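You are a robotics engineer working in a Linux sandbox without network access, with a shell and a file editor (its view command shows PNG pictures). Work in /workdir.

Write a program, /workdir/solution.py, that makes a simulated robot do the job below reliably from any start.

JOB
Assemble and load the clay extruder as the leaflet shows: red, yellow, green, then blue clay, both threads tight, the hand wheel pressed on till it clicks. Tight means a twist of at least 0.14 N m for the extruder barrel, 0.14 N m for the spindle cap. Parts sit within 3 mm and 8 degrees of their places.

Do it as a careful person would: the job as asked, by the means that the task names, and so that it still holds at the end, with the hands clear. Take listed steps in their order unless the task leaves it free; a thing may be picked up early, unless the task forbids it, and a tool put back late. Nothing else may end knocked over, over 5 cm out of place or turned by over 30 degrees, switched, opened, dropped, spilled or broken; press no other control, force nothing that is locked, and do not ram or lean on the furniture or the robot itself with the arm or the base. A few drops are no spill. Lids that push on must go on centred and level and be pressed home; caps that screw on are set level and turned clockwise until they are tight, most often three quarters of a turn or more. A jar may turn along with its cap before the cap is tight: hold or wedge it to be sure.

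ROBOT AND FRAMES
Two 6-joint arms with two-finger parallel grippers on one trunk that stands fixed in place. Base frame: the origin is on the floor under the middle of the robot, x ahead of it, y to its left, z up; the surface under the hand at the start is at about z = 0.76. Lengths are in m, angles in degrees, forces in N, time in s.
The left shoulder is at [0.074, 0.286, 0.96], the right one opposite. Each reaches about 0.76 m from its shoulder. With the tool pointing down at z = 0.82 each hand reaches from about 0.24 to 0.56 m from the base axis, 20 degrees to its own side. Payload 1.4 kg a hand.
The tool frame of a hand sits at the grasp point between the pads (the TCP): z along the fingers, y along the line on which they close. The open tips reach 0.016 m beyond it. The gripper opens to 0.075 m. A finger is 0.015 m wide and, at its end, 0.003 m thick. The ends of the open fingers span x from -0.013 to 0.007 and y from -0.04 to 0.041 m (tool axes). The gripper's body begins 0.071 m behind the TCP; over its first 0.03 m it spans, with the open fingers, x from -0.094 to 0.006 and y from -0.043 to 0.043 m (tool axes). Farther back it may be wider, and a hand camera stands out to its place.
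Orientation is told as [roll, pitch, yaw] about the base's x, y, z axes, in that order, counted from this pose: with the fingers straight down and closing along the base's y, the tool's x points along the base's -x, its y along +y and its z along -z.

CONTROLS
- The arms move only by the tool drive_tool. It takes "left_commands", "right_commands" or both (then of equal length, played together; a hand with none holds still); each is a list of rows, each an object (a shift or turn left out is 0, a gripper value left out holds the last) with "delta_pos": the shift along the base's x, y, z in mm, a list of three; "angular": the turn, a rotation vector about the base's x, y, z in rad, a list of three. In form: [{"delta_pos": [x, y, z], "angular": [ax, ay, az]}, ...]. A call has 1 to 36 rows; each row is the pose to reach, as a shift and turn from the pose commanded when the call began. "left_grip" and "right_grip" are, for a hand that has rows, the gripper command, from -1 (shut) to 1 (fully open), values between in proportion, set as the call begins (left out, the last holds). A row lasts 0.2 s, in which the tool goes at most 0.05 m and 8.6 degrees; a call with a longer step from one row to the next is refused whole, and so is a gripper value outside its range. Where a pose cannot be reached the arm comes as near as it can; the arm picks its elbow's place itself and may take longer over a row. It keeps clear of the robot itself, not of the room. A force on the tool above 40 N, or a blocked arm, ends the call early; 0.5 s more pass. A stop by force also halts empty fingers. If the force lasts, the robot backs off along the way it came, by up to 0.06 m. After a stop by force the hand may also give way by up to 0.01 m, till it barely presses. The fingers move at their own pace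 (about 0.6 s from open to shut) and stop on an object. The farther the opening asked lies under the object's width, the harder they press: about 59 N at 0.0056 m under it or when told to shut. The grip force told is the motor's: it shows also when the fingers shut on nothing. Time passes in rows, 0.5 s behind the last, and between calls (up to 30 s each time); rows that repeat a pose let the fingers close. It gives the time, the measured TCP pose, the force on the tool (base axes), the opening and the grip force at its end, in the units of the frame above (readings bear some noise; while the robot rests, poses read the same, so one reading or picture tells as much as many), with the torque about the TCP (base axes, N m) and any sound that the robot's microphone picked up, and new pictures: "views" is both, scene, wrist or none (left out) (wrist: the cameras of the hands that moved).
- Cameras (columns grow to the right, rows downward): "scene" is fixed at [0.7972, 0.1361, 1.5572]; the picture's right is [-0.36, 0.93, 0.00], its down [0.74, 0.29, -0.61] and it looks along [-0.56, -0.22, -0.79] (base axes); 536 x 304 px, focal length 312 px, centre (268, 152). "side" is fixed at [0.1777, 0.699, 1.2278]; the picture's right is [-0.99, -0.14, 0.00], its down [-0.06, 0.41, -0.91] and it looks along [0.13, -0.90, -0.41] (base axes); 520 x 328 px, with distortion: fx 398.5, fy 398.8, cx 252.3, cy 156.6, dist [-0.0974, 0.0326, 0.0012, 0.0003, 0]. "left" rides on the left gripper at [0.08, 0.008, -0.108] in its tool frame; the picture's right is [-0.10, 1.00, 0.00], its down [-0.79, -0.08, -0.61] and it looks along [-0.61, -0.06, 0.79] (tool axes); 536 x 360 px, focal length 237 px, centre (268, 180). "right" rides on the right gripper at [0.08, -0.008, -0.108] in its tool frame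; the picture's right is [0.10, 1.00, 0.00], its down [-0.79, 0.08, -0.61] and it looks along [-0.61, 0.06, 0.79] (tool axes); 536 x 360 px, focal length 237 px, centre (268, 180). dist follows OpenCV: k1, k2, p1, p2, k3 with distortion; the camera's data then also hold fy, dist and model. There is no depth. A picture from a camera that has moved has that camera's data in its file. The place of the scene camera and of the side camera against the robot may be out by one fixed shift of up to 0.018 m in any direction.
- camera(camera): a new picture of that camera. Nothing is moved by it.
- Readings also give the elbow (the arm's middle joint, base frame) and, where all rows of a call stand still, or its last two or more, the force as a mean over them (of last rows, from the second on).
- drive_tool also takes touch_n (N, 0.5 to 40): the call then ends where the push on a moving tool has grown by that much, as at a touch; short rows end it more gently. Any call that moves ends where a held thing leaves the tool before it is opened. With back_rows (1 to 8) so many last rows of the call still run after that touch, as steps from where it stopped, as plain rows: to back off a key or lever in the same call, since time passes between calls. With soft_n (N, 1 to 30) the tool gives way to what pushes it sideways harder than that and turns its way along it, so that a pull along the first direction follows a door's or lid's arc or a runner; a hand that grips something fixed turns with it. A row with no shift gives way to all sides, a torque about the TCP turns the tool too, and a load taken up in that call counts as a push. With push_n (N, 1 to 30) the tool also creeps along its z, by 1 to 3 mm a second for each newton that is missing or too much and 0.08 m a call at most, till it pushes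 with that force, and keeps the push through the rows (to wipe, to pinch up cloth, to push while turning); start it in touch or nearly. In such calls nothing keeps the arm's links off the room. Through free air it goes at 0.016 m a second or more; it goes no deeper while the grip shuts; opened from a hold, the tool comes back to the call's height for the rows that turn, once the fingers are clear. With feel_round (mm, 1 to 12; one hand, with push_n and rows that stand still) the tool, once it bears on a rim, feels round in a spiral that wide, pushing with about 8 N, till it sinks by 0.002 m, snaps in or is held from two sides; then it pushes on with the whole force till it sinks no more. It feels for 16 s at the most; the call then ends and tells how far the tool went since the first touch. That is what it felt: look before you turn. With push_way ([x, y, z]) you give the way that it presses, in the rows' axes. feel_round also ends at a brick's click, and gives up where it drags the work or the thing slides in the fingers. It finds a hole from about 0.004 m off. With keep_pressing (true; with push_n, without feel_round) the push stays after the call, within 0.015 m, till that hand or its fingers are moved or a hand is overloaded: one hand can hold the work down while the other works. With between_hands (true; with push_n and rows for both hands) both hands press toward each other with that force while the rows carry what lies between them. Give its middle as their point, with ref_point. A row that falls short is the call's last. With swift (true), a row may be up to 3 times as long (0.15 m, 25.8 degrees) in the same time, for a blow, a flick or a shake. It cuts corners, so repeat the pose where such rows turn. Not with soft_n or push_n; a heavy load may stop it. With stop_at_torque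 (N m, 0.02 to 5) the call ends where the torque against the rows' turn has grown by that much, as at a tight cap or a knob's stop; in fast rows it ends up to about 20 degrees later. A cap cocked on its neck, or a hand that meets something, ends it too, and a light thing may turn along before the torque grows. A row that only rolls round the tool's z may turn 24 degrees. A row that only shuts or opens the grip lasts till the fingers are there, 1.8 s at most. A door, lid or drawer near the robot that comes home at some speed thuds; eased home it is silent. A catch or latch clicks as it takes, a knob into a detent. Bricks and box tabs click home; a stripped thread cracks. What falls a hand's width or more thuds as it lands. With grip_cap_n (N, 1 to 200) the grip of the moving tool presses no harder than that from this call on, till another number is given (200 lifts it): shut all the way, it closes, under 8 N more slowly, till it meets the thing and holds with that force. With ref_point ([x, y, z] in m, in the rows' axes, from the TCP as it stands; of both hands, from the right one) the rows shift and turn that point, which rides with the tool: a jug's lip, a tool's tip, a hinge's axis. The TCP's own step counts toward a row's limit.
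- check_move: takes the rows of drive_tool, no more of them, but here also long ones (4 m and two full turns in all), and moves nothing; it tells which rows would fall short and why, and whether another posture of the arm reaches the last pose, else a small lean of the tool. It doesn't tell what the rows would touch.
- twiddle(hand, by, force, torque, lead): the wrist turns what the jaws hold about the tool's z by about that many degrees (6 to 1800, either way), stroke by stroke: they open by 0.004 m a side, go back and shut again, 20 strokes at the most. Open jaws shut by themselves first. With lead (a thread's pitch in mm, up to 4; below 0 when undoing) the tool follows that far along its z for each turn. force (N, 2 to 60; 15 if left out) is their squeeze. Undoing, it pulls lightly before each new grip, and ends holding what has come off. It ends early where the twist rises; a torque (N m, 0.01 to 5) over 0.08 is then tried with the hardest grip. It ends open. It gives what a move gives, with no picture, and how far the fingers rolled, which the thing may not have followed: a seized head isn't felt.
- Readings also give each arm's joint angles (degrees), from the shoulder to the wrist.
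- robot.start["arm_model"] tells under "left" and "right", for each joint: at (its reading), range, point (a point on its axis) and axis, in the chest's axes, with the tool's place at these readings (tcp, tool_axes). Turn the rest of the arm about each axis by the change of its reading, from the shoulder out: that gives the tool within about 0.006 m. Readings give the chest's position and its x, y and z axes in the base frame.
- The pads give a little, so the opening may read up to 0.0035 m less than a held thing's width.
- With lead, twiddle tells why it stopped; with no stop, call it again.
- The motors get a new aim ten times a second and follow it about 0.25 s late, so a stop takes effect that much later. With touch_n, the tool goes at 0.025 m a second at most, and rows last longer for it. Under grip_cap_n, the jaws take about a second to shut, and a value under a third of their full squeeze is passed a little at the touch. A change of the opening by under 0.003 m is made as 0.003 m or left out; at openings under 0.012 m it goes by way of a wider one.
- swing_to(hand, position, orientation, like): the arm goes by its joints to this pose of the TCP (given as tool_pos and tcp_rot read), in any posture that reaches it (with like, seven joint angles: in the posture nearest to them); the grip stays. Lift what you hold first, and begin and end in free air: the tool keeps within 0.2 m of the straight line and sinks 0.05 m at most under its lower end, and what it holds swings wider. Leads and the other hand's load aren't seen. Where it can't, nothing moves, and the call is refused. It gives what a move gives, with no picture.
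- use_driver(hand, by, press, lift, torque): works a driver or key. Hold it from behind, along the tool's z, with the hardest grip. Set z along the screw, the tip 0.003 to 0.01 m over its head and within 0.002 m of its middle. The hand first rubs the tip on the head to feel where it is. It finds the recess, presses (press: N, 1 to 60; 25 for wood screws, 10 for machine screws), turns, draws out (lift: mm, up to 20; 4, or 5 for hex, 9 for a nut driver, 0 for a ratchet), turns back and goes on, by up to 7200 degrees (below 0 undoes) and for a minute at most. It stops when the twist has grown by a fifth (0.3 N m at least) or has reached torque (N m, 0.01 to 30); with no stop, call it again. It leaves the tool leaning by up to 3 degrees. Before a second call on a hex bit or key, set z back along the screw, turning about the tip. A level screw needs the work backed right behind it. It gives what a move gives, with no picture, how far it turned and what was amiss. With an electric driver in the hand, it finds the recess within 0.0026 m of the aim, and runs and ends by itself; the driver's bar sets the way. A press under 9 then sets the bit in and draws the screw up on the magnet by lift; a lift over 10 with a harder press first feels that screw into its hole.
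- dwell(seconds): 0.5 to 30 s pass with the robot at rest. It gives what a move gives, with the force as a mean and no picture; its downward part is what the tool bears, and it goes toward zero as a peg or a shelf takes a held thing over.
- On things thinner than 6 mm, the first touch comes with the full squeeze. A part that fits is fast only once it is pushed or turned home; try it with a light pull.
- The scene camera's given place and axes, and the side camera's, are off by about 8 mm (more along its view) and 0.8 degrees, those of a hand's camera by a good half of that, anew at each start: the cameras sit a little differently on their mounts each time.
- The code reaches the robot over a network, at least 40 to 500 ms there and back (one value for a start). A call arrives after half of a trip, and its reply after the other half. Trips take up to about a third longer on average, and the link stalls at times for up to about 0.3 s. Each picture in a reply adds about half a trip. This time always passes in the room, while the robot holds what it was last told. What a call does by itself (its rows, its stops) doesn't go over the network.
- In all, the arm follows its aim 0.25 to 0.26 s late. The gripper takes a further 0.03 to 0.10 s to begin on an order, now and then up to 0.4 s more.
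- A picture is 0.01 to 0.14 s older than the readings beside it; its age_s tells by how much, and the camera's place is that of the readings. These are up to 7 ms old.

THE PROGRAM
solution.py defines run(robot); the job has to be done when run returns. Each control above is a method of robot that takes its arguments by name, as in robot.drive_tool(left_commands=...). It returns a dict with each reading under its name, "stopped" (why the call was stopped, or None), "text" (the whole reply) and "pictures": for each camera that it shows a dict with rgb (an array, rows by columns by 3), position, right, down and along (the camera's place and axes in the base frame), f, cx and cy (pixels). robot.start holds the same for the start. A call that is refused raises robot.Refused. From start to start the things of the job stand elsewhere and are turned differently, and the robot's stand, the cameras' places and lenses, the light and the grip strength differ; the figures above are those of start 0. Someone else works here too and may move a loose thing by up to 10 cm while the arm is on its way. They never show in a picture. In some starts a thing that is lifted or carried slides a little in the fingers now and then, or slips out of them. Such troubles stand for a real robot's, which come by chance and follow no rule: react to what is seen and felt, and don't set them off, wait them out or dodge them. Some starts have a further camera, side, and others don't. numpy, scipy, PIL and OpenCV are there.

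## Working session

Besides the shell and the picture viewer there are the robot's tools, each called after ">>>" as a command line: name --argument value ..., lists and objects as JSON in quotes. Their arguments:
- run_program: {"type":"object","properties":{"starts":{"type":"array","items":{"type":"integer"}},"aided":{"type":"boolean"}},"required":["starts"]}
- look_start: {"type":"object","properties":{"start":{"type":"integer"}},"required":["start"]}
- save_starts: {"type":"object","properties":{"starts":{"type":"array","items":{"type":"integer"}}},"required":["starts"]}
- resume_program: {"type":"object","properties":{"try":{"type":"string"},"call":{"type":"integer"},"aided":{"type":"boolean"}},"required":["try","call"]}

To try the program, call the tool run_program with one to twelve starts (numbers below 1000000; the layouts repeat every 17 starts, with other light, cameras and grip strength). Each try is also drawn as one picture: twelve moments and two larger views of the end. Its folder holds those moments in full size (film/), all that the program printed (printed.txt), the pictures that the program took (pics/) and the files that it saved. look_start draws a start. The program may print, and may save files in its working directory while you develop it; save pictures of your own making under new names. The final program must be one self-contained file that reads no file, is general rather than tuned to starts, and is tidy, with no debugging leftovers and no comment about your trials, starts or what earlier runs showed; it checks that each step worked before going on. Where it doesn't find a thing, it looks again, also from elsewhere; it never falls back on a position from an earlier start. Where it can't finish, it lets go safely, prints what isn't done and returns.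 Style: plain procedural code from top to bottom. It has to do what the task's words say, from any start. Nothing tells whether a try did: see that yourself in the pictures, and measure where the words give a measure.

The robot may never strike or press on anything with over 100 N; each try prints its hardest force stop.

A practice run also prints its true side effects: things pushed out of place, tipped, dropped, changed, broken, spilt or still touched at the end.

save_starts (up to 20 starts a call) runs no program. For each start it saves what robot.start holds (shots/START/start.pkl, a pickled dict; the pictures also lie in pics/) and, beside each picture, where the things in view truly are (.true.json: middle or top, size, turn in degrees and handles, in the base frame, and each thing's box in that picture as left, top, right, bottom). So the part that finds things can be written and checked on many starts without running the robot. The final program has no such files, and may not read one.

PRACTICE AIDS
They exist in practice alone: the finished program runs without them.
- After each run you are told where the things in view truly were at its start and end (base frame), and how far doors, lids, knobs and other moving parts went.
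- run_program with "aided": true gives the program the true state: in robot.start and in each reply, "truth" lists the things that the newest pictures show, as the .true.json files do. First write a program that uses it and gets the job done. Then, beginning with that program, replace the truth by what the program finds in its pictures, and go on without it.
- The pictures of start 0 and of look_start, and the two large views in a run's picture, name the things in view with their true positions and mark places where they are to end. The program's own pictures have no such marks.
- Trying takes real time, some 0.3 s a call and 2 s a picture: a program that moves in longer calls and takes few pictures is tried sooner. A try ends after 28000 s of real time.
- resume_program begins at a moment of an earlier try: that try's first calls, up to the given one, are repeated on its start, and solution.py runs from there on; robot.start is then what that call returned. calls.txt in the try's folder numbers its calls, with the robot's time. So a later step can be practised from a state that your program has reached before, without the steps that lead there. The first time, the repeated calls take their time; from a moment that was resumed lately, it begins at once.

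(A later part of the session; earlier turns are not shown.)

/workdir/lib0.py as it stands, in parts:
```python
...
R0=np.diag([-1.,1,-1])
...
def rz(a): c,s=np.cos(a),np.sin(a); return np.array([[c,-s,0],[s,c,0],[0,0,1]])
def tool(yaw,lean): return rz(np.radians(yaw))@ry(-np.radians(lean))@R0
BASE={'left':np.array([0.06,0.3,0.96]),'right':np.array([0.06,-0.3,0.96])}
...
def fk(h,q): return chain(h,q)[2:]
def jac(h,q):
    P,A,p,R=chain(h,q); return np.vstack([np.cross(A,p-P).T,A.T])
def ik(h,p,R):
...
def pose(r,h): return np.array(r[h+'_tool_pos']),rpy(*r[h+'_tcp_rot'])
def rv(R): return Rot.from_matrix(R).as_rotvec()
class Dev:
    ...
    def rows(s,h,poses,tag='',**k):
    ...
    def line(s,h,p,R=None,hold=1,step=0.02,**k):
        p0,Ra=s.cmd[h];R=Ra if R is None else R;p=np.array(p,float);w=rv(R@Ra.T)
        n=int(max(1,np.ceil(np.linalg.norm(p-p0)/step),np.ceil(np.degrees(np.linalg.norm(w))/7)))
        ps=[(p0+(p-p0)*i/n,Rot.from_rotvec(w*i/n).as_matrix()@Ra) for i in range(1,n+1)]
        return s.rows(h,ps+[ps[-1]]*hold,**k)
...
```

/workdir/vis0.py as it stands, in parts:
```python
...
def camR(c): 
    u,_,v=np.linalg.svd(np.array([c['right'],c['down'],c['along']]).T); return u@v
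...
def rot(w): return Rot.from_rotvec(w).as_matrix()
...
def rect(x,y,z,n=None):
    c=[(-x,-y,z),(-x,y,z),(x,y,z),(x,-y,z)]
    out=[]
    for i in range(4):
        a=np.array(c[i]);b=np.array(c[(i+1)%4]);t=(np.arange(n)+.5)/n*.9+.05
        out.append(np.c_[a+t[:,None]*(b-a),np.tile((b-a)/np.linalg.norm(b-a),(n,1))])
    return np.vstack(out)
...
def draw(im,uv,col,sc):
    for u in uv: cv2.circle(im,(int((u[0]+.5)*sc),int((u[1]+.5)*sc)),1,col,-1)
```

```bash
cd /workdir; cat > t5.py <<'E'
from vis0 import *
from scipy.optimize import least_squares
E,R,P,R2,P2,cnt,T=pickle.load(open('runs/004_start10/sfm.pkl','rb'))
PP,RR,res,d=pickle.load(open('runs/004_start10/fit.pkl','rb'));c0=np.array([.47,.01,.769])
OFF=np.array([[0,0,0],[.02,0,0],[0,0,.264],[.245,0,.06],[0,0,-.074],[0,0,0],[-.044,0,-.1663]]);AX=[2,1,1,1,0,2]
def fk2(h,q,e):
    p=BASE[h].copy();R=np.eye(3)
    for j in range(7):
        p=p+R@(OFF[j]+e[j,:3]*.001);R=R@rot(np.radians(e[j,3:]))
        if j<6: R=R@rot(np.eye(3)[AX[j]]*q[j])
    return p,R@R0
for h in BASE:
    I=[i for i in range(len(E)) if E[i][1]==h and res[i][1]>.72 and i<34]
    Q=[ik(h,*pose(E[i][0]['r'],h)) for i in I]
    M=[]
    for i in I:
        p,Rt=pose(E[i][0]['r'],h);M.append((Rt.T@(P[i]-p),Rt.T@R[i]))
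    for mode in ('base','rot','all'):
        sg=np.full((7,6),1e-3)
        for j in range(6): sg[j,3+AX[j]]=3
        sg[6]=[3,3,3,.4,.4,.4]
        if mode=='base': sg[0]=[10,10,10,2,2,3]
        if mode=='rot': sg[:6,3:]=2
        if mode=='all': sg[:6,3:]=2; sg[:6,:3]=4
        def f(x,show=False):
            out=[]
            for i,q,(mp,mR) in zip(I,Q,M):
                p,Rt=fk2(h,q,x.reshape(7,6)*sg);Pc=p+Rt@mp;Rc=Rt@mR
                e=Rt.T@(Pc-Rc@(RR[i].T@(PP[i]-[0,0,.04]))-c0-[0,0,.04])*1000
                out.append(np.r_[e,np.degrees(Rt.T@rv(Rc@RR[i].T))/.25])
            if show: return np.array(out)*[1,1,1,.25,.25,.25]
            return np.r_[np.ravel(out),x]
        s=least_squares(f,np.zeros(42));r=f(s.x,True)
        print(h,mode,'rms',r.std(0).round(2),s.cost);
        if h=='right':print((s.x.reshape(7,6)*sg).round(1))
E
python3 t5.py
```

```text
left base rms [1.12 0.97 0.64 0.14 0.16 0.09] 27.745607999471495
left rot rms [1.14 0.8  0.73 0.13 0.16 0.09] 26.576110939021156
left all rms [1.08 0.73 0.6  0.12 0.15 0.08] 22.597354751916154
right base rms [1.88 2.09 1.51 0.38 0.27 0.27] 126.13830677031937
[[-19.6  -1.6   3.8  -2.   -1.    0.2]
 [  0.    0.    0.    0.   -0.5  -0. ]
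 [ -0.    0.   -0.    0.    1.2   0. ]
 [  0.    0.    0.    0.   -5.1   0. ]
 [ -0.    0.   -0.    0.4  -0.   -0. ]
 [ -0.    0.   -0.    0.   -0.   -3.7]
 [  0.3   5.9  -0.2  -0.   -0.2   0. ]]
right rot rms [2.72 2.16 2.2  0.4  0.26 0.19] 190.30072914509225
[[-0.  -0.   0.  -2.7 -0.2  0.9]
 [-0.   0.   0.   1.7 -2.3  0.9]
 [-0.   0.  -0.   1.1  2.1  0.2]
 [-0.   0.  -0.   0.3  3.3 -0.9]
 [-0.  -0.  -0.  -1.  -8.1  0.7]
 [-0.  -0.   0.  -1.  -0.2 -3.8]
 [ 0.5  8.1  6.1 -0.1 -0.4 -0. ]]
right all rms [1.64 1.87 1.4  0.36 0.25 0.18] 112.353815041535
[[-9.8 -2.8  5.4 -2.4 -1.9  0.5]
 [-6.9  0.4  5.6  1.5  0.   0.5]
 [-0.9  0.6 -2.6  0.8  1.1  0.4]
 [ 2.2  0.6 -3.   0.5 -2.7 -0.4]
 [ 1.4  0.5 -8.  -0.7 -2.2  1. ]
 [ 1.1 -2.5  3.5 -0.7 -0.3 -4.1]
 [ 1.4  6.7  2.  -0.  -0.  -0.1]]
```

```bash
cd /workdir; cat > solution.py <<'E'
import sys; sys.path.insert(0,'/workdir')
from lib0 import *
def run(robot):
    d=Dev(robot); h='right'
    p=np.array([0.45,-0.1,0.93]);R=tool(27,20)
    r=robot.swing_to(hand=h,position=(p+[0,0,.03]).tolist(),orientation=[0,-20,27]); d.cmd[h]=(p+[0,0,.03],R)
    u=rz(np.radians(27))
    def show(r,t):
        pp,RR=pose(r,h);print(t,(u.T@(pp-p)*1000).round(1),np.degrees(ik(h,pp,RR)-ik(h,*d.cmd[h])).round(2),r[h+'_force'],r['time_s'])
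    print(np.degrees(np.linalg.solve(jac(h,ik(h,p,R)),[0,0,-.001,0,0,0])))
    for step in (0.008,0.003):
      for dx in (0,0,0,1,2,3,4,2,0):
        t=p+u@[dx*.001,0,0]
        d.line(h,t+[0,0,.04],hold=0);r=d.line(h,t,step=step,hold=0);show(r,f'A step{step} dx{dx}')
    for j in (1,2,3,4,5,0):
        for sg in (1,-1):
            out=[]
            for a in (1.0,1.5,2,2.25,2.5,2.75,3,3.5,4):
                if j in (0,): a*=.3
                if j in (2,3): a*=.7
                if j in (4,5): a*=.55
                q=ik(h,*pose(d.last,h));q2=q.copy();q2[j]+=sg*np.radians(a)
                d.rows(h,[fk(h,q)]);q0=ik(h,*pose(d.last,h))
                r=d.rows(h,[fk(h,q2),fk(h,q)]);out.append((round(a,2),round(float(np.degrees(ik(h,*pose(r,h))-q0)[j]),2)))
            print('pulse',j,sg,out)
E
```

```text
(no output)
```

>>> run_program --starts '[10]'

```text
start 10: the program ran to its end; ended at 304 s after 253 calls; force stops 0; side effects: none; picture: runs/005_start10/film.png
truly, at the start (base frame, m): brass die middle [0.332, -0.037, 0.774], turned 174.0 degrees; clay pellet middle [0.436, -0.088, 0.778], turned 75.0 degrees; clay pellet middle [0.342, 0.085, 0.778], turned 78.0 degrees; clay pellet middle [0.303, 0.038, 0.778], turned 2.0 degrees; clay pellet middle [0.335, 0.146, 0.778], turned -7.0 degrees; piston middle [0.362, 0.293, 0.776], turned 60.0 degrees; extruder barrel middle [0.416, 0.244, 0.788], turned 92.0 degrees; spindle cap middle [0.512, -0.156, 0.783], turned 75.0 degrees; hand wheel middle [0.351, -0.278, 0.782], turned -65.0 degrees; extruder board middle [0.42, 0.01, 0.764], turned -90.0 degrees; extruder stand middle [0.47, 0.01, 0.799], turned -90.0 degrees; extruder leaflet middle [0.7, -0.003, 0.893], turned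 -86.0 degrees
truly, at the end (base frame, m): brass die middle [0.332, -0.037, 0.774], turned 174.0 degrees; clay pellet middle [0.436, -0.088, 0.778], turned 75.0 degrees; clay pellet middle [0.342, 0.085, 0.778], turned 78.0 degrees; clay pellet middle [0.303, 0.038, 0.778], turned 2.0 degrees; clay pellet middle [0.335, 0.146, 0.778], turned -7.0 degrees; piston middle [0.362, 0.293, 0.776], turned 60.0 degrees; extruder barrel middle [0.416, 0.244, 0.788], turned 92.0 degrees; spindle cap middle [0.512, -0.156, 0.783], turned 75.0 degrees; hand wheel middle [0.351, -0.278, 0.782], turned -65.0 degrees; extruder stand middle [0.47, 0.01, 0.799], turned -90.0 degrees; extruder board middle [0.42, 0.01, 0.764], turned -90.0 degrees; extruder leaflet middle [0.7, -0.003, 0.893], turned -86.0 degrees; burnt clay offcut middle [0.76, -0.29, 0.766], turned -90.0 degrees; burnt clay offcut middle [0.74, -0.326, 0.764], turned -38.0 degrees
.27 -0.45 -1.46  2.    0.31 -0.53] [1.8, 0.6, 3.0] 30.9
A step0.003 dx0 [-0.6  2.9  8.8] [ 0.21 -0.5  -1.23  1.52  0.32 -0.48] [1.7, 1.7, 2.6] 35.9
A step0.003 dx0 [-1.4  2.7  7.7] [ 0.19 -0.46 -1.06  1.52  0.33 -0.46] [2.9, 1.7, 2.9] 40.8
A step0.003 dx0 [-2.4  2.9  6.8] [ 0.21 -0.5  -0.83  1.53  0.33 -0.48] [2.9, 2.0, 2.0] 45.7
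A step0.003 dx1 [-0.9  2.6  8.9] [ 0.17 -0.7  -0.96  1.55  0.34 -0.44] [2.5, 1.5, 3.0] 50.7
A step0.003 dx2 [0.6 2.5 9.9] [ 0.15 -0.78 -1.02  1.5   0.34 -0.43] [1.2, 0.6, 3.2] 55.6
A step0.003 dx3 [ 2.6  2.5 13.8] [ 0.15 -0.98 -1.55  1.82  0.34 -0.42] [1.0, 1.2, 2.9] 60.6
A step0.003 dx4 [ 1.7  2.6 10.7] [ 0.17 -1.21 -0.52  1.23  0.33 -0.44] [0.8, -0.1, 1.9] 65.5
A step0.003 dx2 [0.4 2.4 9.8] [ 0.18 -0.73 -1.11  1.63  0.24 -0.45] [1.4, 0.4, 3.2] 70.5
A step0.003 dx0 [-1.8  2.5  6.6] [ 0.19 -0.34 -1.03  1.56  0.23 -0.46] [3.6, 1.7, 2.2] 75.4
pulse 1 1 [(1.0, -0.0), (1.5, 0.02), (2, 0.0), (2.25, 0.02), (2.5, -0.03), (2.75, 0.15), (3, 0.11), (3.5, 0.86), (4, 1.83)]
pulse 1 -1 [(1.0, 0.03), (1.5, 0.02), (2, -0.0), (2.25, 0.05), (2.5, -0.03), (2.75, 0.05), (3, 0.02), (3.5, 0.04), (4, -0.47)]
pulse 2 1 [(0.7, -0.02), (1.05, -0.02), (1.4, 0.0), (1.57, 0.04), (1.75, 0.02), (1.92, -0.01), (2.1, 0.38), (2.45, 0.71), (2.8, 0.76)]
pulse 2 -1 [(0.7, -0.05), (1.05, -0.03), (1.4, 0.01), (1.57, -0.08), (1.75, 0.01), (1.92, 0.02), (2.1, -0.02), (2.45, 0.01), (2.8, -0.71)]
pulse 3 1 [(0.7, -0.01), (1.05, -0.01), (1.4, 0.0), (1.57, -0.01), (1.75, 0.03), (1.92, -0.01), (2.1, 0.11), (2.45, 0.45), (2.8, 0.38)]
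pulse 3 -1 [(0.7, 0.01), (1.05, 0.01), (1.4, 0.0), (1.57, 0.01), (1.75, 0.02), (1.92, 0.0), (2.1, -0.16), (2.45, -0.02), (2.8, -0.15)]
pulse 4 1 [(0.55, 0.0), (0.83, 0.01), (1.1, -0.02), (1.24, -0.02), (1.38, 0.11), (1.51, 0.12), (1.65, 0.08), (1.93, 0.21), (2.2, 0.19)]
pulse 4 -1 [(0.55, 0.01), (0.83, -0.0), (1.1, 0.0), (1.24, -0.01), (1.38, 0.02), (1.51, -0.11), (1.65, 0.0), (1.93, -0.31), (2.2, -0.41)]
pulse 5 1 [(0.55, 0.01), (0.83, 0.0), (1.1, 0.0), (1.24, 0.18), (1.38, 0.17), (1.51, 0.16), (1.65, 0.07), (1.93, 0.17), (2.2, 0.31)]
pulse 5 -1 [(0.55, -0.02), (0.83, -0.06), (1.1, -0.1), (1.24, -0.16), (1.38, -0.24), (1.51, -0.22), (1.65, -0.21), (1.93, -0.31), (2.2, -0.49)]
pulse 0 1 [(0.3, 0.03), (0.45, -0.05), (0.6, 0.02), (0.67, -0.01), (0.75, 0.08), (0.82, 0.01), (0.9, 0.11), (1.05, 0.08), (1.2, 0.01)]
pulse 0 -1 [(0.3, 0.0), (0.45, 0.01), (0.6, -0.01), (0.67, -0.02), (0.75, -0.01), (0.82, 0.05), (0.9, -0.06), (1.05, -0.02), (1.2, -0.15)]
```

```bash
cd /workdir; cat runs/005*/printed.txt | cut -c1-400 | head -22
```

```text
[ 0.      0.0198  0.1982 -0.218   0.     -0.    ]
A step0.008 dx0 [-1.2  3.8 14. ] [ 0.29 -1.09 -1.46  1.94  0.39 -0.55] [0.6, 0.4, 3.0] 4.0
A step0.008 dx0 [-2.8  3.7 11.6] [ 0.28 -1.15 -0.87  1.72  0.4  -0.54] [1.3, 0.8, 2.5] 7.4
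A step0.008 dx0 [-0.9  3.8 14. ] [ 0.3  -1.1  -1.42  1.82  0.39 -0.56] [-0.1, -0.1, 3.3] 10.8
A step0.008 dx1 [-1.   3.5 13.1] [ 0.26 -1.26 -0.99  1.65  0.4  -0.52] [-0.1, 0.5, 2.9] 14.1
A step0.008 dx2 [-0.2  3.4 14.4] [ 0.23 -1.32 -1.19  1.91  0.41 -0.5 ] [-0.5, 0.3, 3.0] 17.6
A step0.008 dx3 [ 0.9  3.3 14.4] [ 0.22 -1.4  -1.05  1.75  0.41 -0.49] [-0.6, 0.6, 2.3] 21.0
A step0.008 dx4 [ 2.5  3.2 15.4] [ 0.21 -1.35 -1.34  1.88  0.42 -0.48] [0.7, 0.4, 2.9] 24.2
A step0.008 dx2 [ 0.5  3.1 12.4] [ 0.2  -0.94 -1.34  1.88  0.42 -0.47] [1.1, 1.0, 2.6] 27.6
A step0.008 dx0 [-1.7  3.3  9.3] [ 0.27 -0.45 -1.46  2.    0.31 -0.53] [1.8, 0.6, 3.0] 30.9
A step0.003 dx0 [-0.6  2.9  8.8] [ 0.21 -0.5  -1.23  1.52  0.32 -0.48] [1.7, 1.7, 2.6] 35.9
A step0.003 dx0 [-1.4  2.7  7.7] [ 0.19 -0.46 -1.06  1.52  0.33 -0.46] [2.9, 1.7, 2.9] 40.8
A step0.003 dx0 [-2.4  2.9  6.8] [ 0.21 -0.5  -0.83  1.53  0.33 -0.48] [2.9, 2.0, 2.0] 45.7
A step0.003 dx1 [-0.9  2.6  8.9] [ 0.17 -0.7  -0.96  1.55  0.34 -0.44] [2.5, 1.5, 3.0] 50.7
A step0.003 dx2 [0.6 2.5 9.9] [ 0.15 -0.78 -1.02  1.5   0.34 -0.43] [1.2, 0.6, 3.2] 55.6
A step0.003 dx3 [ 2.6  2.5 13.8] [ 0.15 -0.98 -1.55  1.82  0.34 -0.42] [1.0, 1.2, 2.9] 60.6
A step0.003 dx4 [ 1.7  2.6 10.7] [ 0.17 -1.21 -0.52  1.23  0.33 -0.44] [0.8, -0.1, 1.9] 65.5
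A step0.003 dx2 [0.4 2.4 9.8] [ 0.18 -0.73 -1.11  1.63  0.24 -0.45] [1.4, 0.4, 3.2] 70.5
A step0.003 dx0 [-1.8  2.5  6.6] [ 0.19 -0.34 -1.03  1.56  0.23 -0.46] [3.6, 1.7, 2.2] 75.4
pulse 1 1 [(1.0, -0.0), (1.5, 0.02), (2, 0.0), (2.25, 0.02), (2.5, -0.03), (2.75, 0.15), (3, 0.11), (3.5, 0.86), (4, 1.83)]
pulse 1 -1 [(1.0, 0.03), (1.5, 0.02), (2, -0.0), (2.25, 0.05), (2.5, -0.03), (2.75, 0.05), (3, 0.02), (3.5, 0.04), (4, -0.47)]
pulse 2 1 [(0.7, -0.02), (1.05, -0.02), (1.4, 0.0), (1.57, 0.04), (1.75, 0.02), (1.92, -0.01), (2.1, 0.38), (2.45, 0.71), (2.8, 0.76)]
```

```bash
cd /workdir; cat > t6.py <<'E'
from vis0 import *
L=pickle.load(open('runs/004_start10/log.pkl','rb'))
for h in BASE:
    A=[];B=[]
    for e in L:
        if e['h']!=h or e['tag']=='swing': continue
        r=e['r'];q=ik(h,*pose(r,h));qc=ik(h,*e['cmd'][h])
        A.append(q-qc);B.append(jac(h,q).T@np.r_[r[h+'_force'],r[h+'_ft_torque']])
    A=np.array(A);B=np.array(B)
    for j in range(6):
        X=np.c_[A[:,j],np.ones(len(A))];k=np.linalg.lstsq(X,B[:,j],rcond=None)[0];print(h,j,k.round(2),(B[:,j]-X@k).std().round(3))
ims={h:[] for h in BASE}
for s in range(17):
    st=pickle.load(open(f'shots/{s}/start.pkl','rb'))
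    for h in BASE: ims[h].append(st['pictures'][h]['rgb'])
cv2.imwrite('v/a.png',cv2.resize(np.hstack([np.median(ims[h],0)[120:] for h in BASE]).astype(np.uint8),None,fx=1.6,fy=1.6)[:,:,::-1])
E
python3 t6.py
```

```text
left 0 [63.64 -0.04] 0.402
left 1 [-32.06   0.51] 0.409
left 2 [109.41  -0.01] 0.991
left 3 [-50.88   0.54] 1.346
left 4 [-0.98  0.01] 0.181
left 5 [ 8.58 -0.04] 0.187
right 0 [31.31  0.07] 0.323
right 1 [-6.16  0.28] 1.082
right 2 [82.73 -0.46] 1.142
right 3 [-18.39  -0.02] 1.491
right 4 [0.99 0.03] 0.153
right 5 [ 9.94 -0.01] 0.155
```

View /workdir/v/a.png

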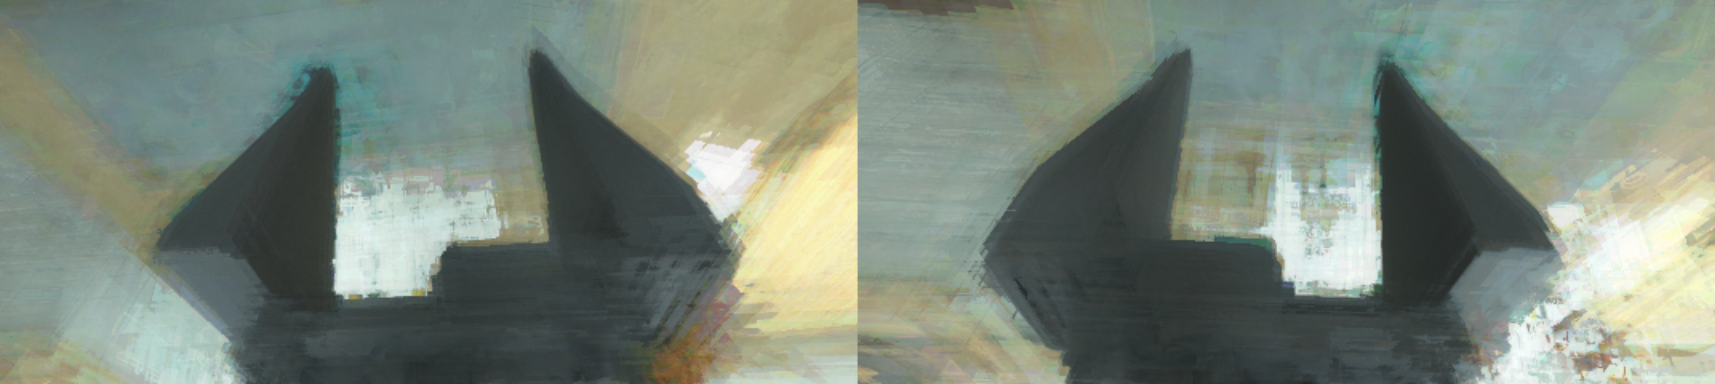

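```bash
cd /workdir; cat > t6.py <<'E'
from vis0 import *
L=pickle.load(open('runs/004_start10/log.pkl','rb'))
for h in BASE:
    D=[(ik(h,*pose(e['r'],h)),ik(h,*e['cmd'][h]),np.r_[e['r'][h+'_force'],e['r'][h+'_ft_torque']]) for e in L if e['h']==h and e['tag']!='swing']
    for name,mp in (('full',lambda J:np.linalg.inv(J.T)),('sep',lambda J:np.vstack([np.linalg.pinv(J[:3].T),np.linalg.pinv(J[3:].T)]))):
        A=np.array([mp(jac(h,q))*(q-qc) for q,qc,w in D]);W=np.array([w for q,qc,w in D])
        for sl in (slice(0,3),slice(3,6)):
            k=np.linalg.lstsq(A[:,sl].reshape(-1,6),W[:,sl].ravel(),rcond=None)[0]
            print(h,name,sl,k.round(1),(W[:,sl]-A[:,sl]@k).std(0).round(3),W[:,sl].std(0).round(3))
E
python3 t6.py
```

```text
left full slice(0, 3, None) [55.7 57.7 -1.9  9.2 10.2 -2. ] [2.01  1.422 1.765] [7.229 4.722 1.392]
left full slice(3, 6, None) [-14.3   1.7  -1.4   2.    4.4   2.2] [0.024 0.034 0.045] [0.109 0.091 0.086]
left sep slice(0, 3, None) [ 81.8  14.1 213.2  12.1  -3.   68.7] [2.536 1.843 1.037] [7.229 4.722 1.392]
left sep slice(3, 6, None) [-0.1  5.4  6.2 10.6  5.4  5.9] [0.021 0.029 0.034] [0.109 0.091 0.086]
right full slice(0, 3, None) [19.9 35.4 22.6 -3.3  4.1  9.4] [1.597 1.055 0.819] [5.33  3.558 1.759]
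right full slice(3, 6, None) [-5.   0.  -0.5  1.9  3.4  3.3] [0.026 0.034 0.034] [0.049 0.097 0.071]
right sep slice(0, 3, None) [ 23.9  22.2 105.8 -21.   69.8 393.6] [2.763 2.093 2.012] [5.33  3.558 1.759]
right sep slice(3, 6, None) [ 3.3  0.5  2.8 11.8  5.6  7.4] [0.024 0.032 0.028] [0.049 0.097 0.071]
```

```bash
cd /workdir; cat > t6.py <<'E'
from vis0 import *
from scipy.optimize import least_squares
L=pickle.load(open('runs/004_start10/log.pkl','rb'))
for h in BASE:
    D=[(ik(h,*pose(e['r'],h)),ik(h,*e['cmd'][h]),np.r_[e['r'][h+'_force'],e['r'][h+'_ft_torque']]) for e in L if e['h']==h and e['tag']!='swing']
    def f(x):
        out=[]
        for q,qc,w in D:
            J=jac(h,q);tau=x[:6]*(q-qc)+x[8:14]*[.01,1,1,.1,.01,.01]
            out.append((np.linalg.solve(J@J.T+np.diag(np.repeat(np.exp(x[6:8]),3)),J@tau)-w)/[.4,.4,.4,.02,.02,.02])
        return np.ravel(out)
    s=least_squares(f,np.r_[80,80,80,10,10,10,-6,-2,np.zeros(6)]);print(s.x.round(2),np.exp(s.x[6:8]),f(s.x).reshape(-1,6).std(0))
    for q,qc,w in D[:14]: print(np.degrees(q-qc).round(1),(jac(h,q).T@w).round(2),w)
E
python3 t6.py
```

```text
[117.    34.56 255.9   17.94  44.22  53.    -3.62   2.22  -9.58   0.09   0.28   0.97   1.94   2.31] [0.0267 9.2465] [6.051  4.8811 2.694  2.7778 2.7906 1.5406]
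[ 0.3 -1.2  0.9  1.3 -0.7 -1.3] [-0.09  1.53  3.06  2.51  0.01 -0.23] [-8.2   6.1  -2.    0.02  0.11 -0.08]
[-0.1  1.9 -1.3  2.2 -1.3  0.9] [-0.04 -0.84 -2.6  -1.79 -0.12  0.17] [ 6.3  -4.6   0.7  -0.03  0.15  0.05]
[-0.5 -1.2  0.8 -1.3  1.3  1.2] [-0.52  1.36  3.05  2.28 -0.15  0.32] [-8.9   4.3  -1.9   0.   -0.15  0.09]
[-0.2 -0.6  1.1 -1.5 -1.3 -1.2] [-0.37  0.8   1.51  1.08 -0.23 -0.09] [-4.3   2.3  -1.7  -0.16 -0.01 -0.09]
[ 0.1 -1.7  1.8 -1.3 -1.  -0.9] [-0.26  1.61  2.99  2.46 -0.11 -0.26] [-8.7   6.   -2.2  -0.13 -0.06 -0.08]
[-0.2  1.7 -1.1  2.4  1.1  0.8] [-0.22 -0.21 -1.87 -1.26 -0.07  0.1 ] [ 4.7 -4.3 -0.5  0.1  0.1  0.1]
[ 0.3 -2.1  2.6 -2.7 -1.2 -0.9] [-0.15  2.32  3.51  3.07 -0.08 -0.23] [-10.6    7.8   -3.5   -0.15  -0.04  -0.11]
[-0.3  1.8 -0.5  1.1  1.6  1.5] [ 0.59 -0.73 -2.51 -1.9   0.2  -0.26] [ 8.2  -2.1   0.3   0.14  0.09  0.06]
[ 0.5  2.4 -1.5  2.1  0.1 -1.6] [ 1.07 -0.26 -2.28 -1.7   0.54 -0.34] [ 8.1  -1.5  -0.8   0.14  0.07 -0.04]
[ 0.4  1.6 -0.6  1.2 -1.4 -1.1] [ 0.76 -0.27 -1.94 -1.24  0.25 -0.18] [ 6.5  -1.7  -0.3   0.02  0.17 -0.12]
[ 0.2 -1.2  0.5 -1.1 -1.4 -1.2] [ 0.26  1.75  3.23  2.72  0.09 -0.53] [-7.7   8.4  -3.1  -0.13 -0.02 -0.07]
[-0.2  1.9 -0.8  1.4  1.2  1.3] [-0.09 -0.32 -2.08 -1.6   0.06  0.06] [ 5.9  -4.5  -0.4   0.15  0.06  0.14]
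[ 0.4 -1.5  1.1 -1.5 -1.6 -1.4] [ 0.93  0.79  2.29  1.71  0.17 -0.33] [-4.7   6.   -0.7  -0.1   0.03 -0.07]
[ 0.2  1.4 -0.8  1.7  1.5  1.3] [-0.46 -0.72 -2.43 -1.72 -0.05  0.28] [ 5.1  -5.9   0.4   0.14 -0.01  0.09]
[  42.17    8.94  165.02  -49.42  271.93 1431.99   -2.83    6.14  240.98    0.29   -0.97   -6.31 -415.73  948.3 ] [  0.0591 462.8225] [6.2387 4.7549 3.3311 2.3877 5.0039 1.6974]
[-0.1 -1.3  1.1  1.4  1.   0.9] [-0.19  0.6   2.22  1.94 -0.02  0.21] [-5.3  -5.2   0.   -0.02  0.15  0.06]
[ 0.4 -1.8  1.7  0.3 -0.8 -1.1] [ 0.82  1.64  3.48  2.82  0.22 -0.5 ] [-10.3   -4.8   -1.8   -0.08   0.    -0.1 ]
[-0.4  2.1 -1.2  1.8  1.1  1.1] [-0.13 -0.97 -2.88 -1.92  0.02 -0.01] [ 7.2   4.8   0.7  -0.02  0.11  0.07]
[ 0.1  1.7 -1.6  2.4 -0.7 -0.8] [ 0.38 -0.23 -1.84 -1.18  0.14 -0.12] [ 4.2   4.6  -0.4  -0.08  0.09 -0.08]
[ 0.4 -1.5 -0.4 -1.2 -1.1 -1.1] [ 0.78  0.98  2.03  2.04  0.22 -0.36] [-8.2  -2.7  -1.1  -0.01 -0.08 -0.02]
[ 0.1  2.   0.7  1.6 -1.1 -0.6] [-0.14  0.36 -0.36 -0.55 -0.16  0.01] [ 2.6   1.3  -1.1  -0.15  0.07 -0.07]
[-0.6  2.  -1.2  1.7  1.3  1.1] [-0.13 -0.63 -2.22 -1.39 -0.01  0.01] [ 5.5   3.6   0.5  -0.06  0.12  0.07]
[ 0.3 -1.9  1.8 -1.6 -0.9 -1. ] [ 0.45  2.09  3.6   2.81  0.02 -0.52] [-10.3   -5.4   -3.    -0.03  -0.12  -0.06]
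[-0.5  1.9 -0.9  1.2  1.   1.4] [-0.57 -0.8  -2.67 -1.89 -0.23  0.24] [ 7.5   3.4   1.1  -0.05  0.09  0.11]
[ 0.1 -1.8  2.  -1.9  0.9  1.1] [0.31 2.22 3.7  3.09 0.08 0.48] [-10.6   -7.6   -3.1    0.12  -0.05   0.11]
[ 0.5 -0.7 -0.  -0.2 -0.9 -1.2] [ 0.69 -0.02  0.29  0.39  0.21 -0.14] [-2.1   0.5   0.3  -0.04 -0.01 -0.05]
[-0.3  1.7  0.1 -1.6  0.9  1. ] [-0.34 -0.49 -2.26 -2.56 -0.12  0.32] [ 8.8   4.8  -0.4   0.11 -0.08  0.07]
[-0.3 -1.6  1.2  1.3  1.   1.1] [-0.91  1.58  3.35  3.26 -0.24  0.62] [-8.3  -9.8  -1.5  -0.04  0.13  0.07]
[-0.   1.9  0.9  1.8  1.2 -1. ] [ 0.62  0.68 -0.59 -0.81  0.44 -0.2 ] [ 1.6   4.   -2.4   0.    0.13 -0.03]
```

```bash
cd /workdir; cat > t7.py <<'E'
from vis0 import *
ims=[]
for s,cam in ((11,'scene'),(12,'scene'),(0,'side'),(7,'scene')):
    st=pickle.load(open(f'shots/{s}/start.pkl','rb'));c=st['pictures'][cam];im=cv2.resize(c['rgb'],None,fx=1.5,fy=1.5)[:456,:780].copy()
    def pr(X):
        Y=(np.array(X)-c['position'])@camR(c);k=Y[:,2]>.05;Y=Y[k];return Y[:,:2]/Y[:,2:]*c['f']+[c['cx'],c['cy']]
    for z,col in ((.893,(255,0,0)),(.85,(255,255,0))):
        draw(im,pr(rect(.12,.42,z,40)[:,:3]+[.02,0,0]),col,1.5)
    ims.append(im)
cv2.imwrite('v/a.png',np.vstack([np.hstack(ims[:2]),np.hstack(ims[2:])])[:,:,::-1])
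for s in range(17):
    st=pickle.load(open(f'shots/{s}/start.pkl','rb'));print(st['chest position'],end=' ')
E
python3 t7.py
```

```text
[0.0001, -0.0, 0.9599] [0.0, 0.0001, 0.9601] [0.0002, 0.0001, 0.96] [0.0, 0.0001, 0.9599] [-0.0001, 0.0, 0.96] [0.0002, -0.0, 0.9603] [-0.0001, -0.0, 0.9598] [-0.0, -0.0002, 0.96] [0.0, 0.0001, 0.9599] [-0.0001, 0.0001, 0.9602] [-0.0, 0.0, 0.9599] [-0.0001, 0.0002, 0.9599] [0.0003, 0.0, 0.96] [-0.0, -0.0001, 0.9598] [-0.0001, 0.0, 0.9598] [-0.0001, -0.0002, 0.9599] [0.0001, -0.0, 0.96] 
```

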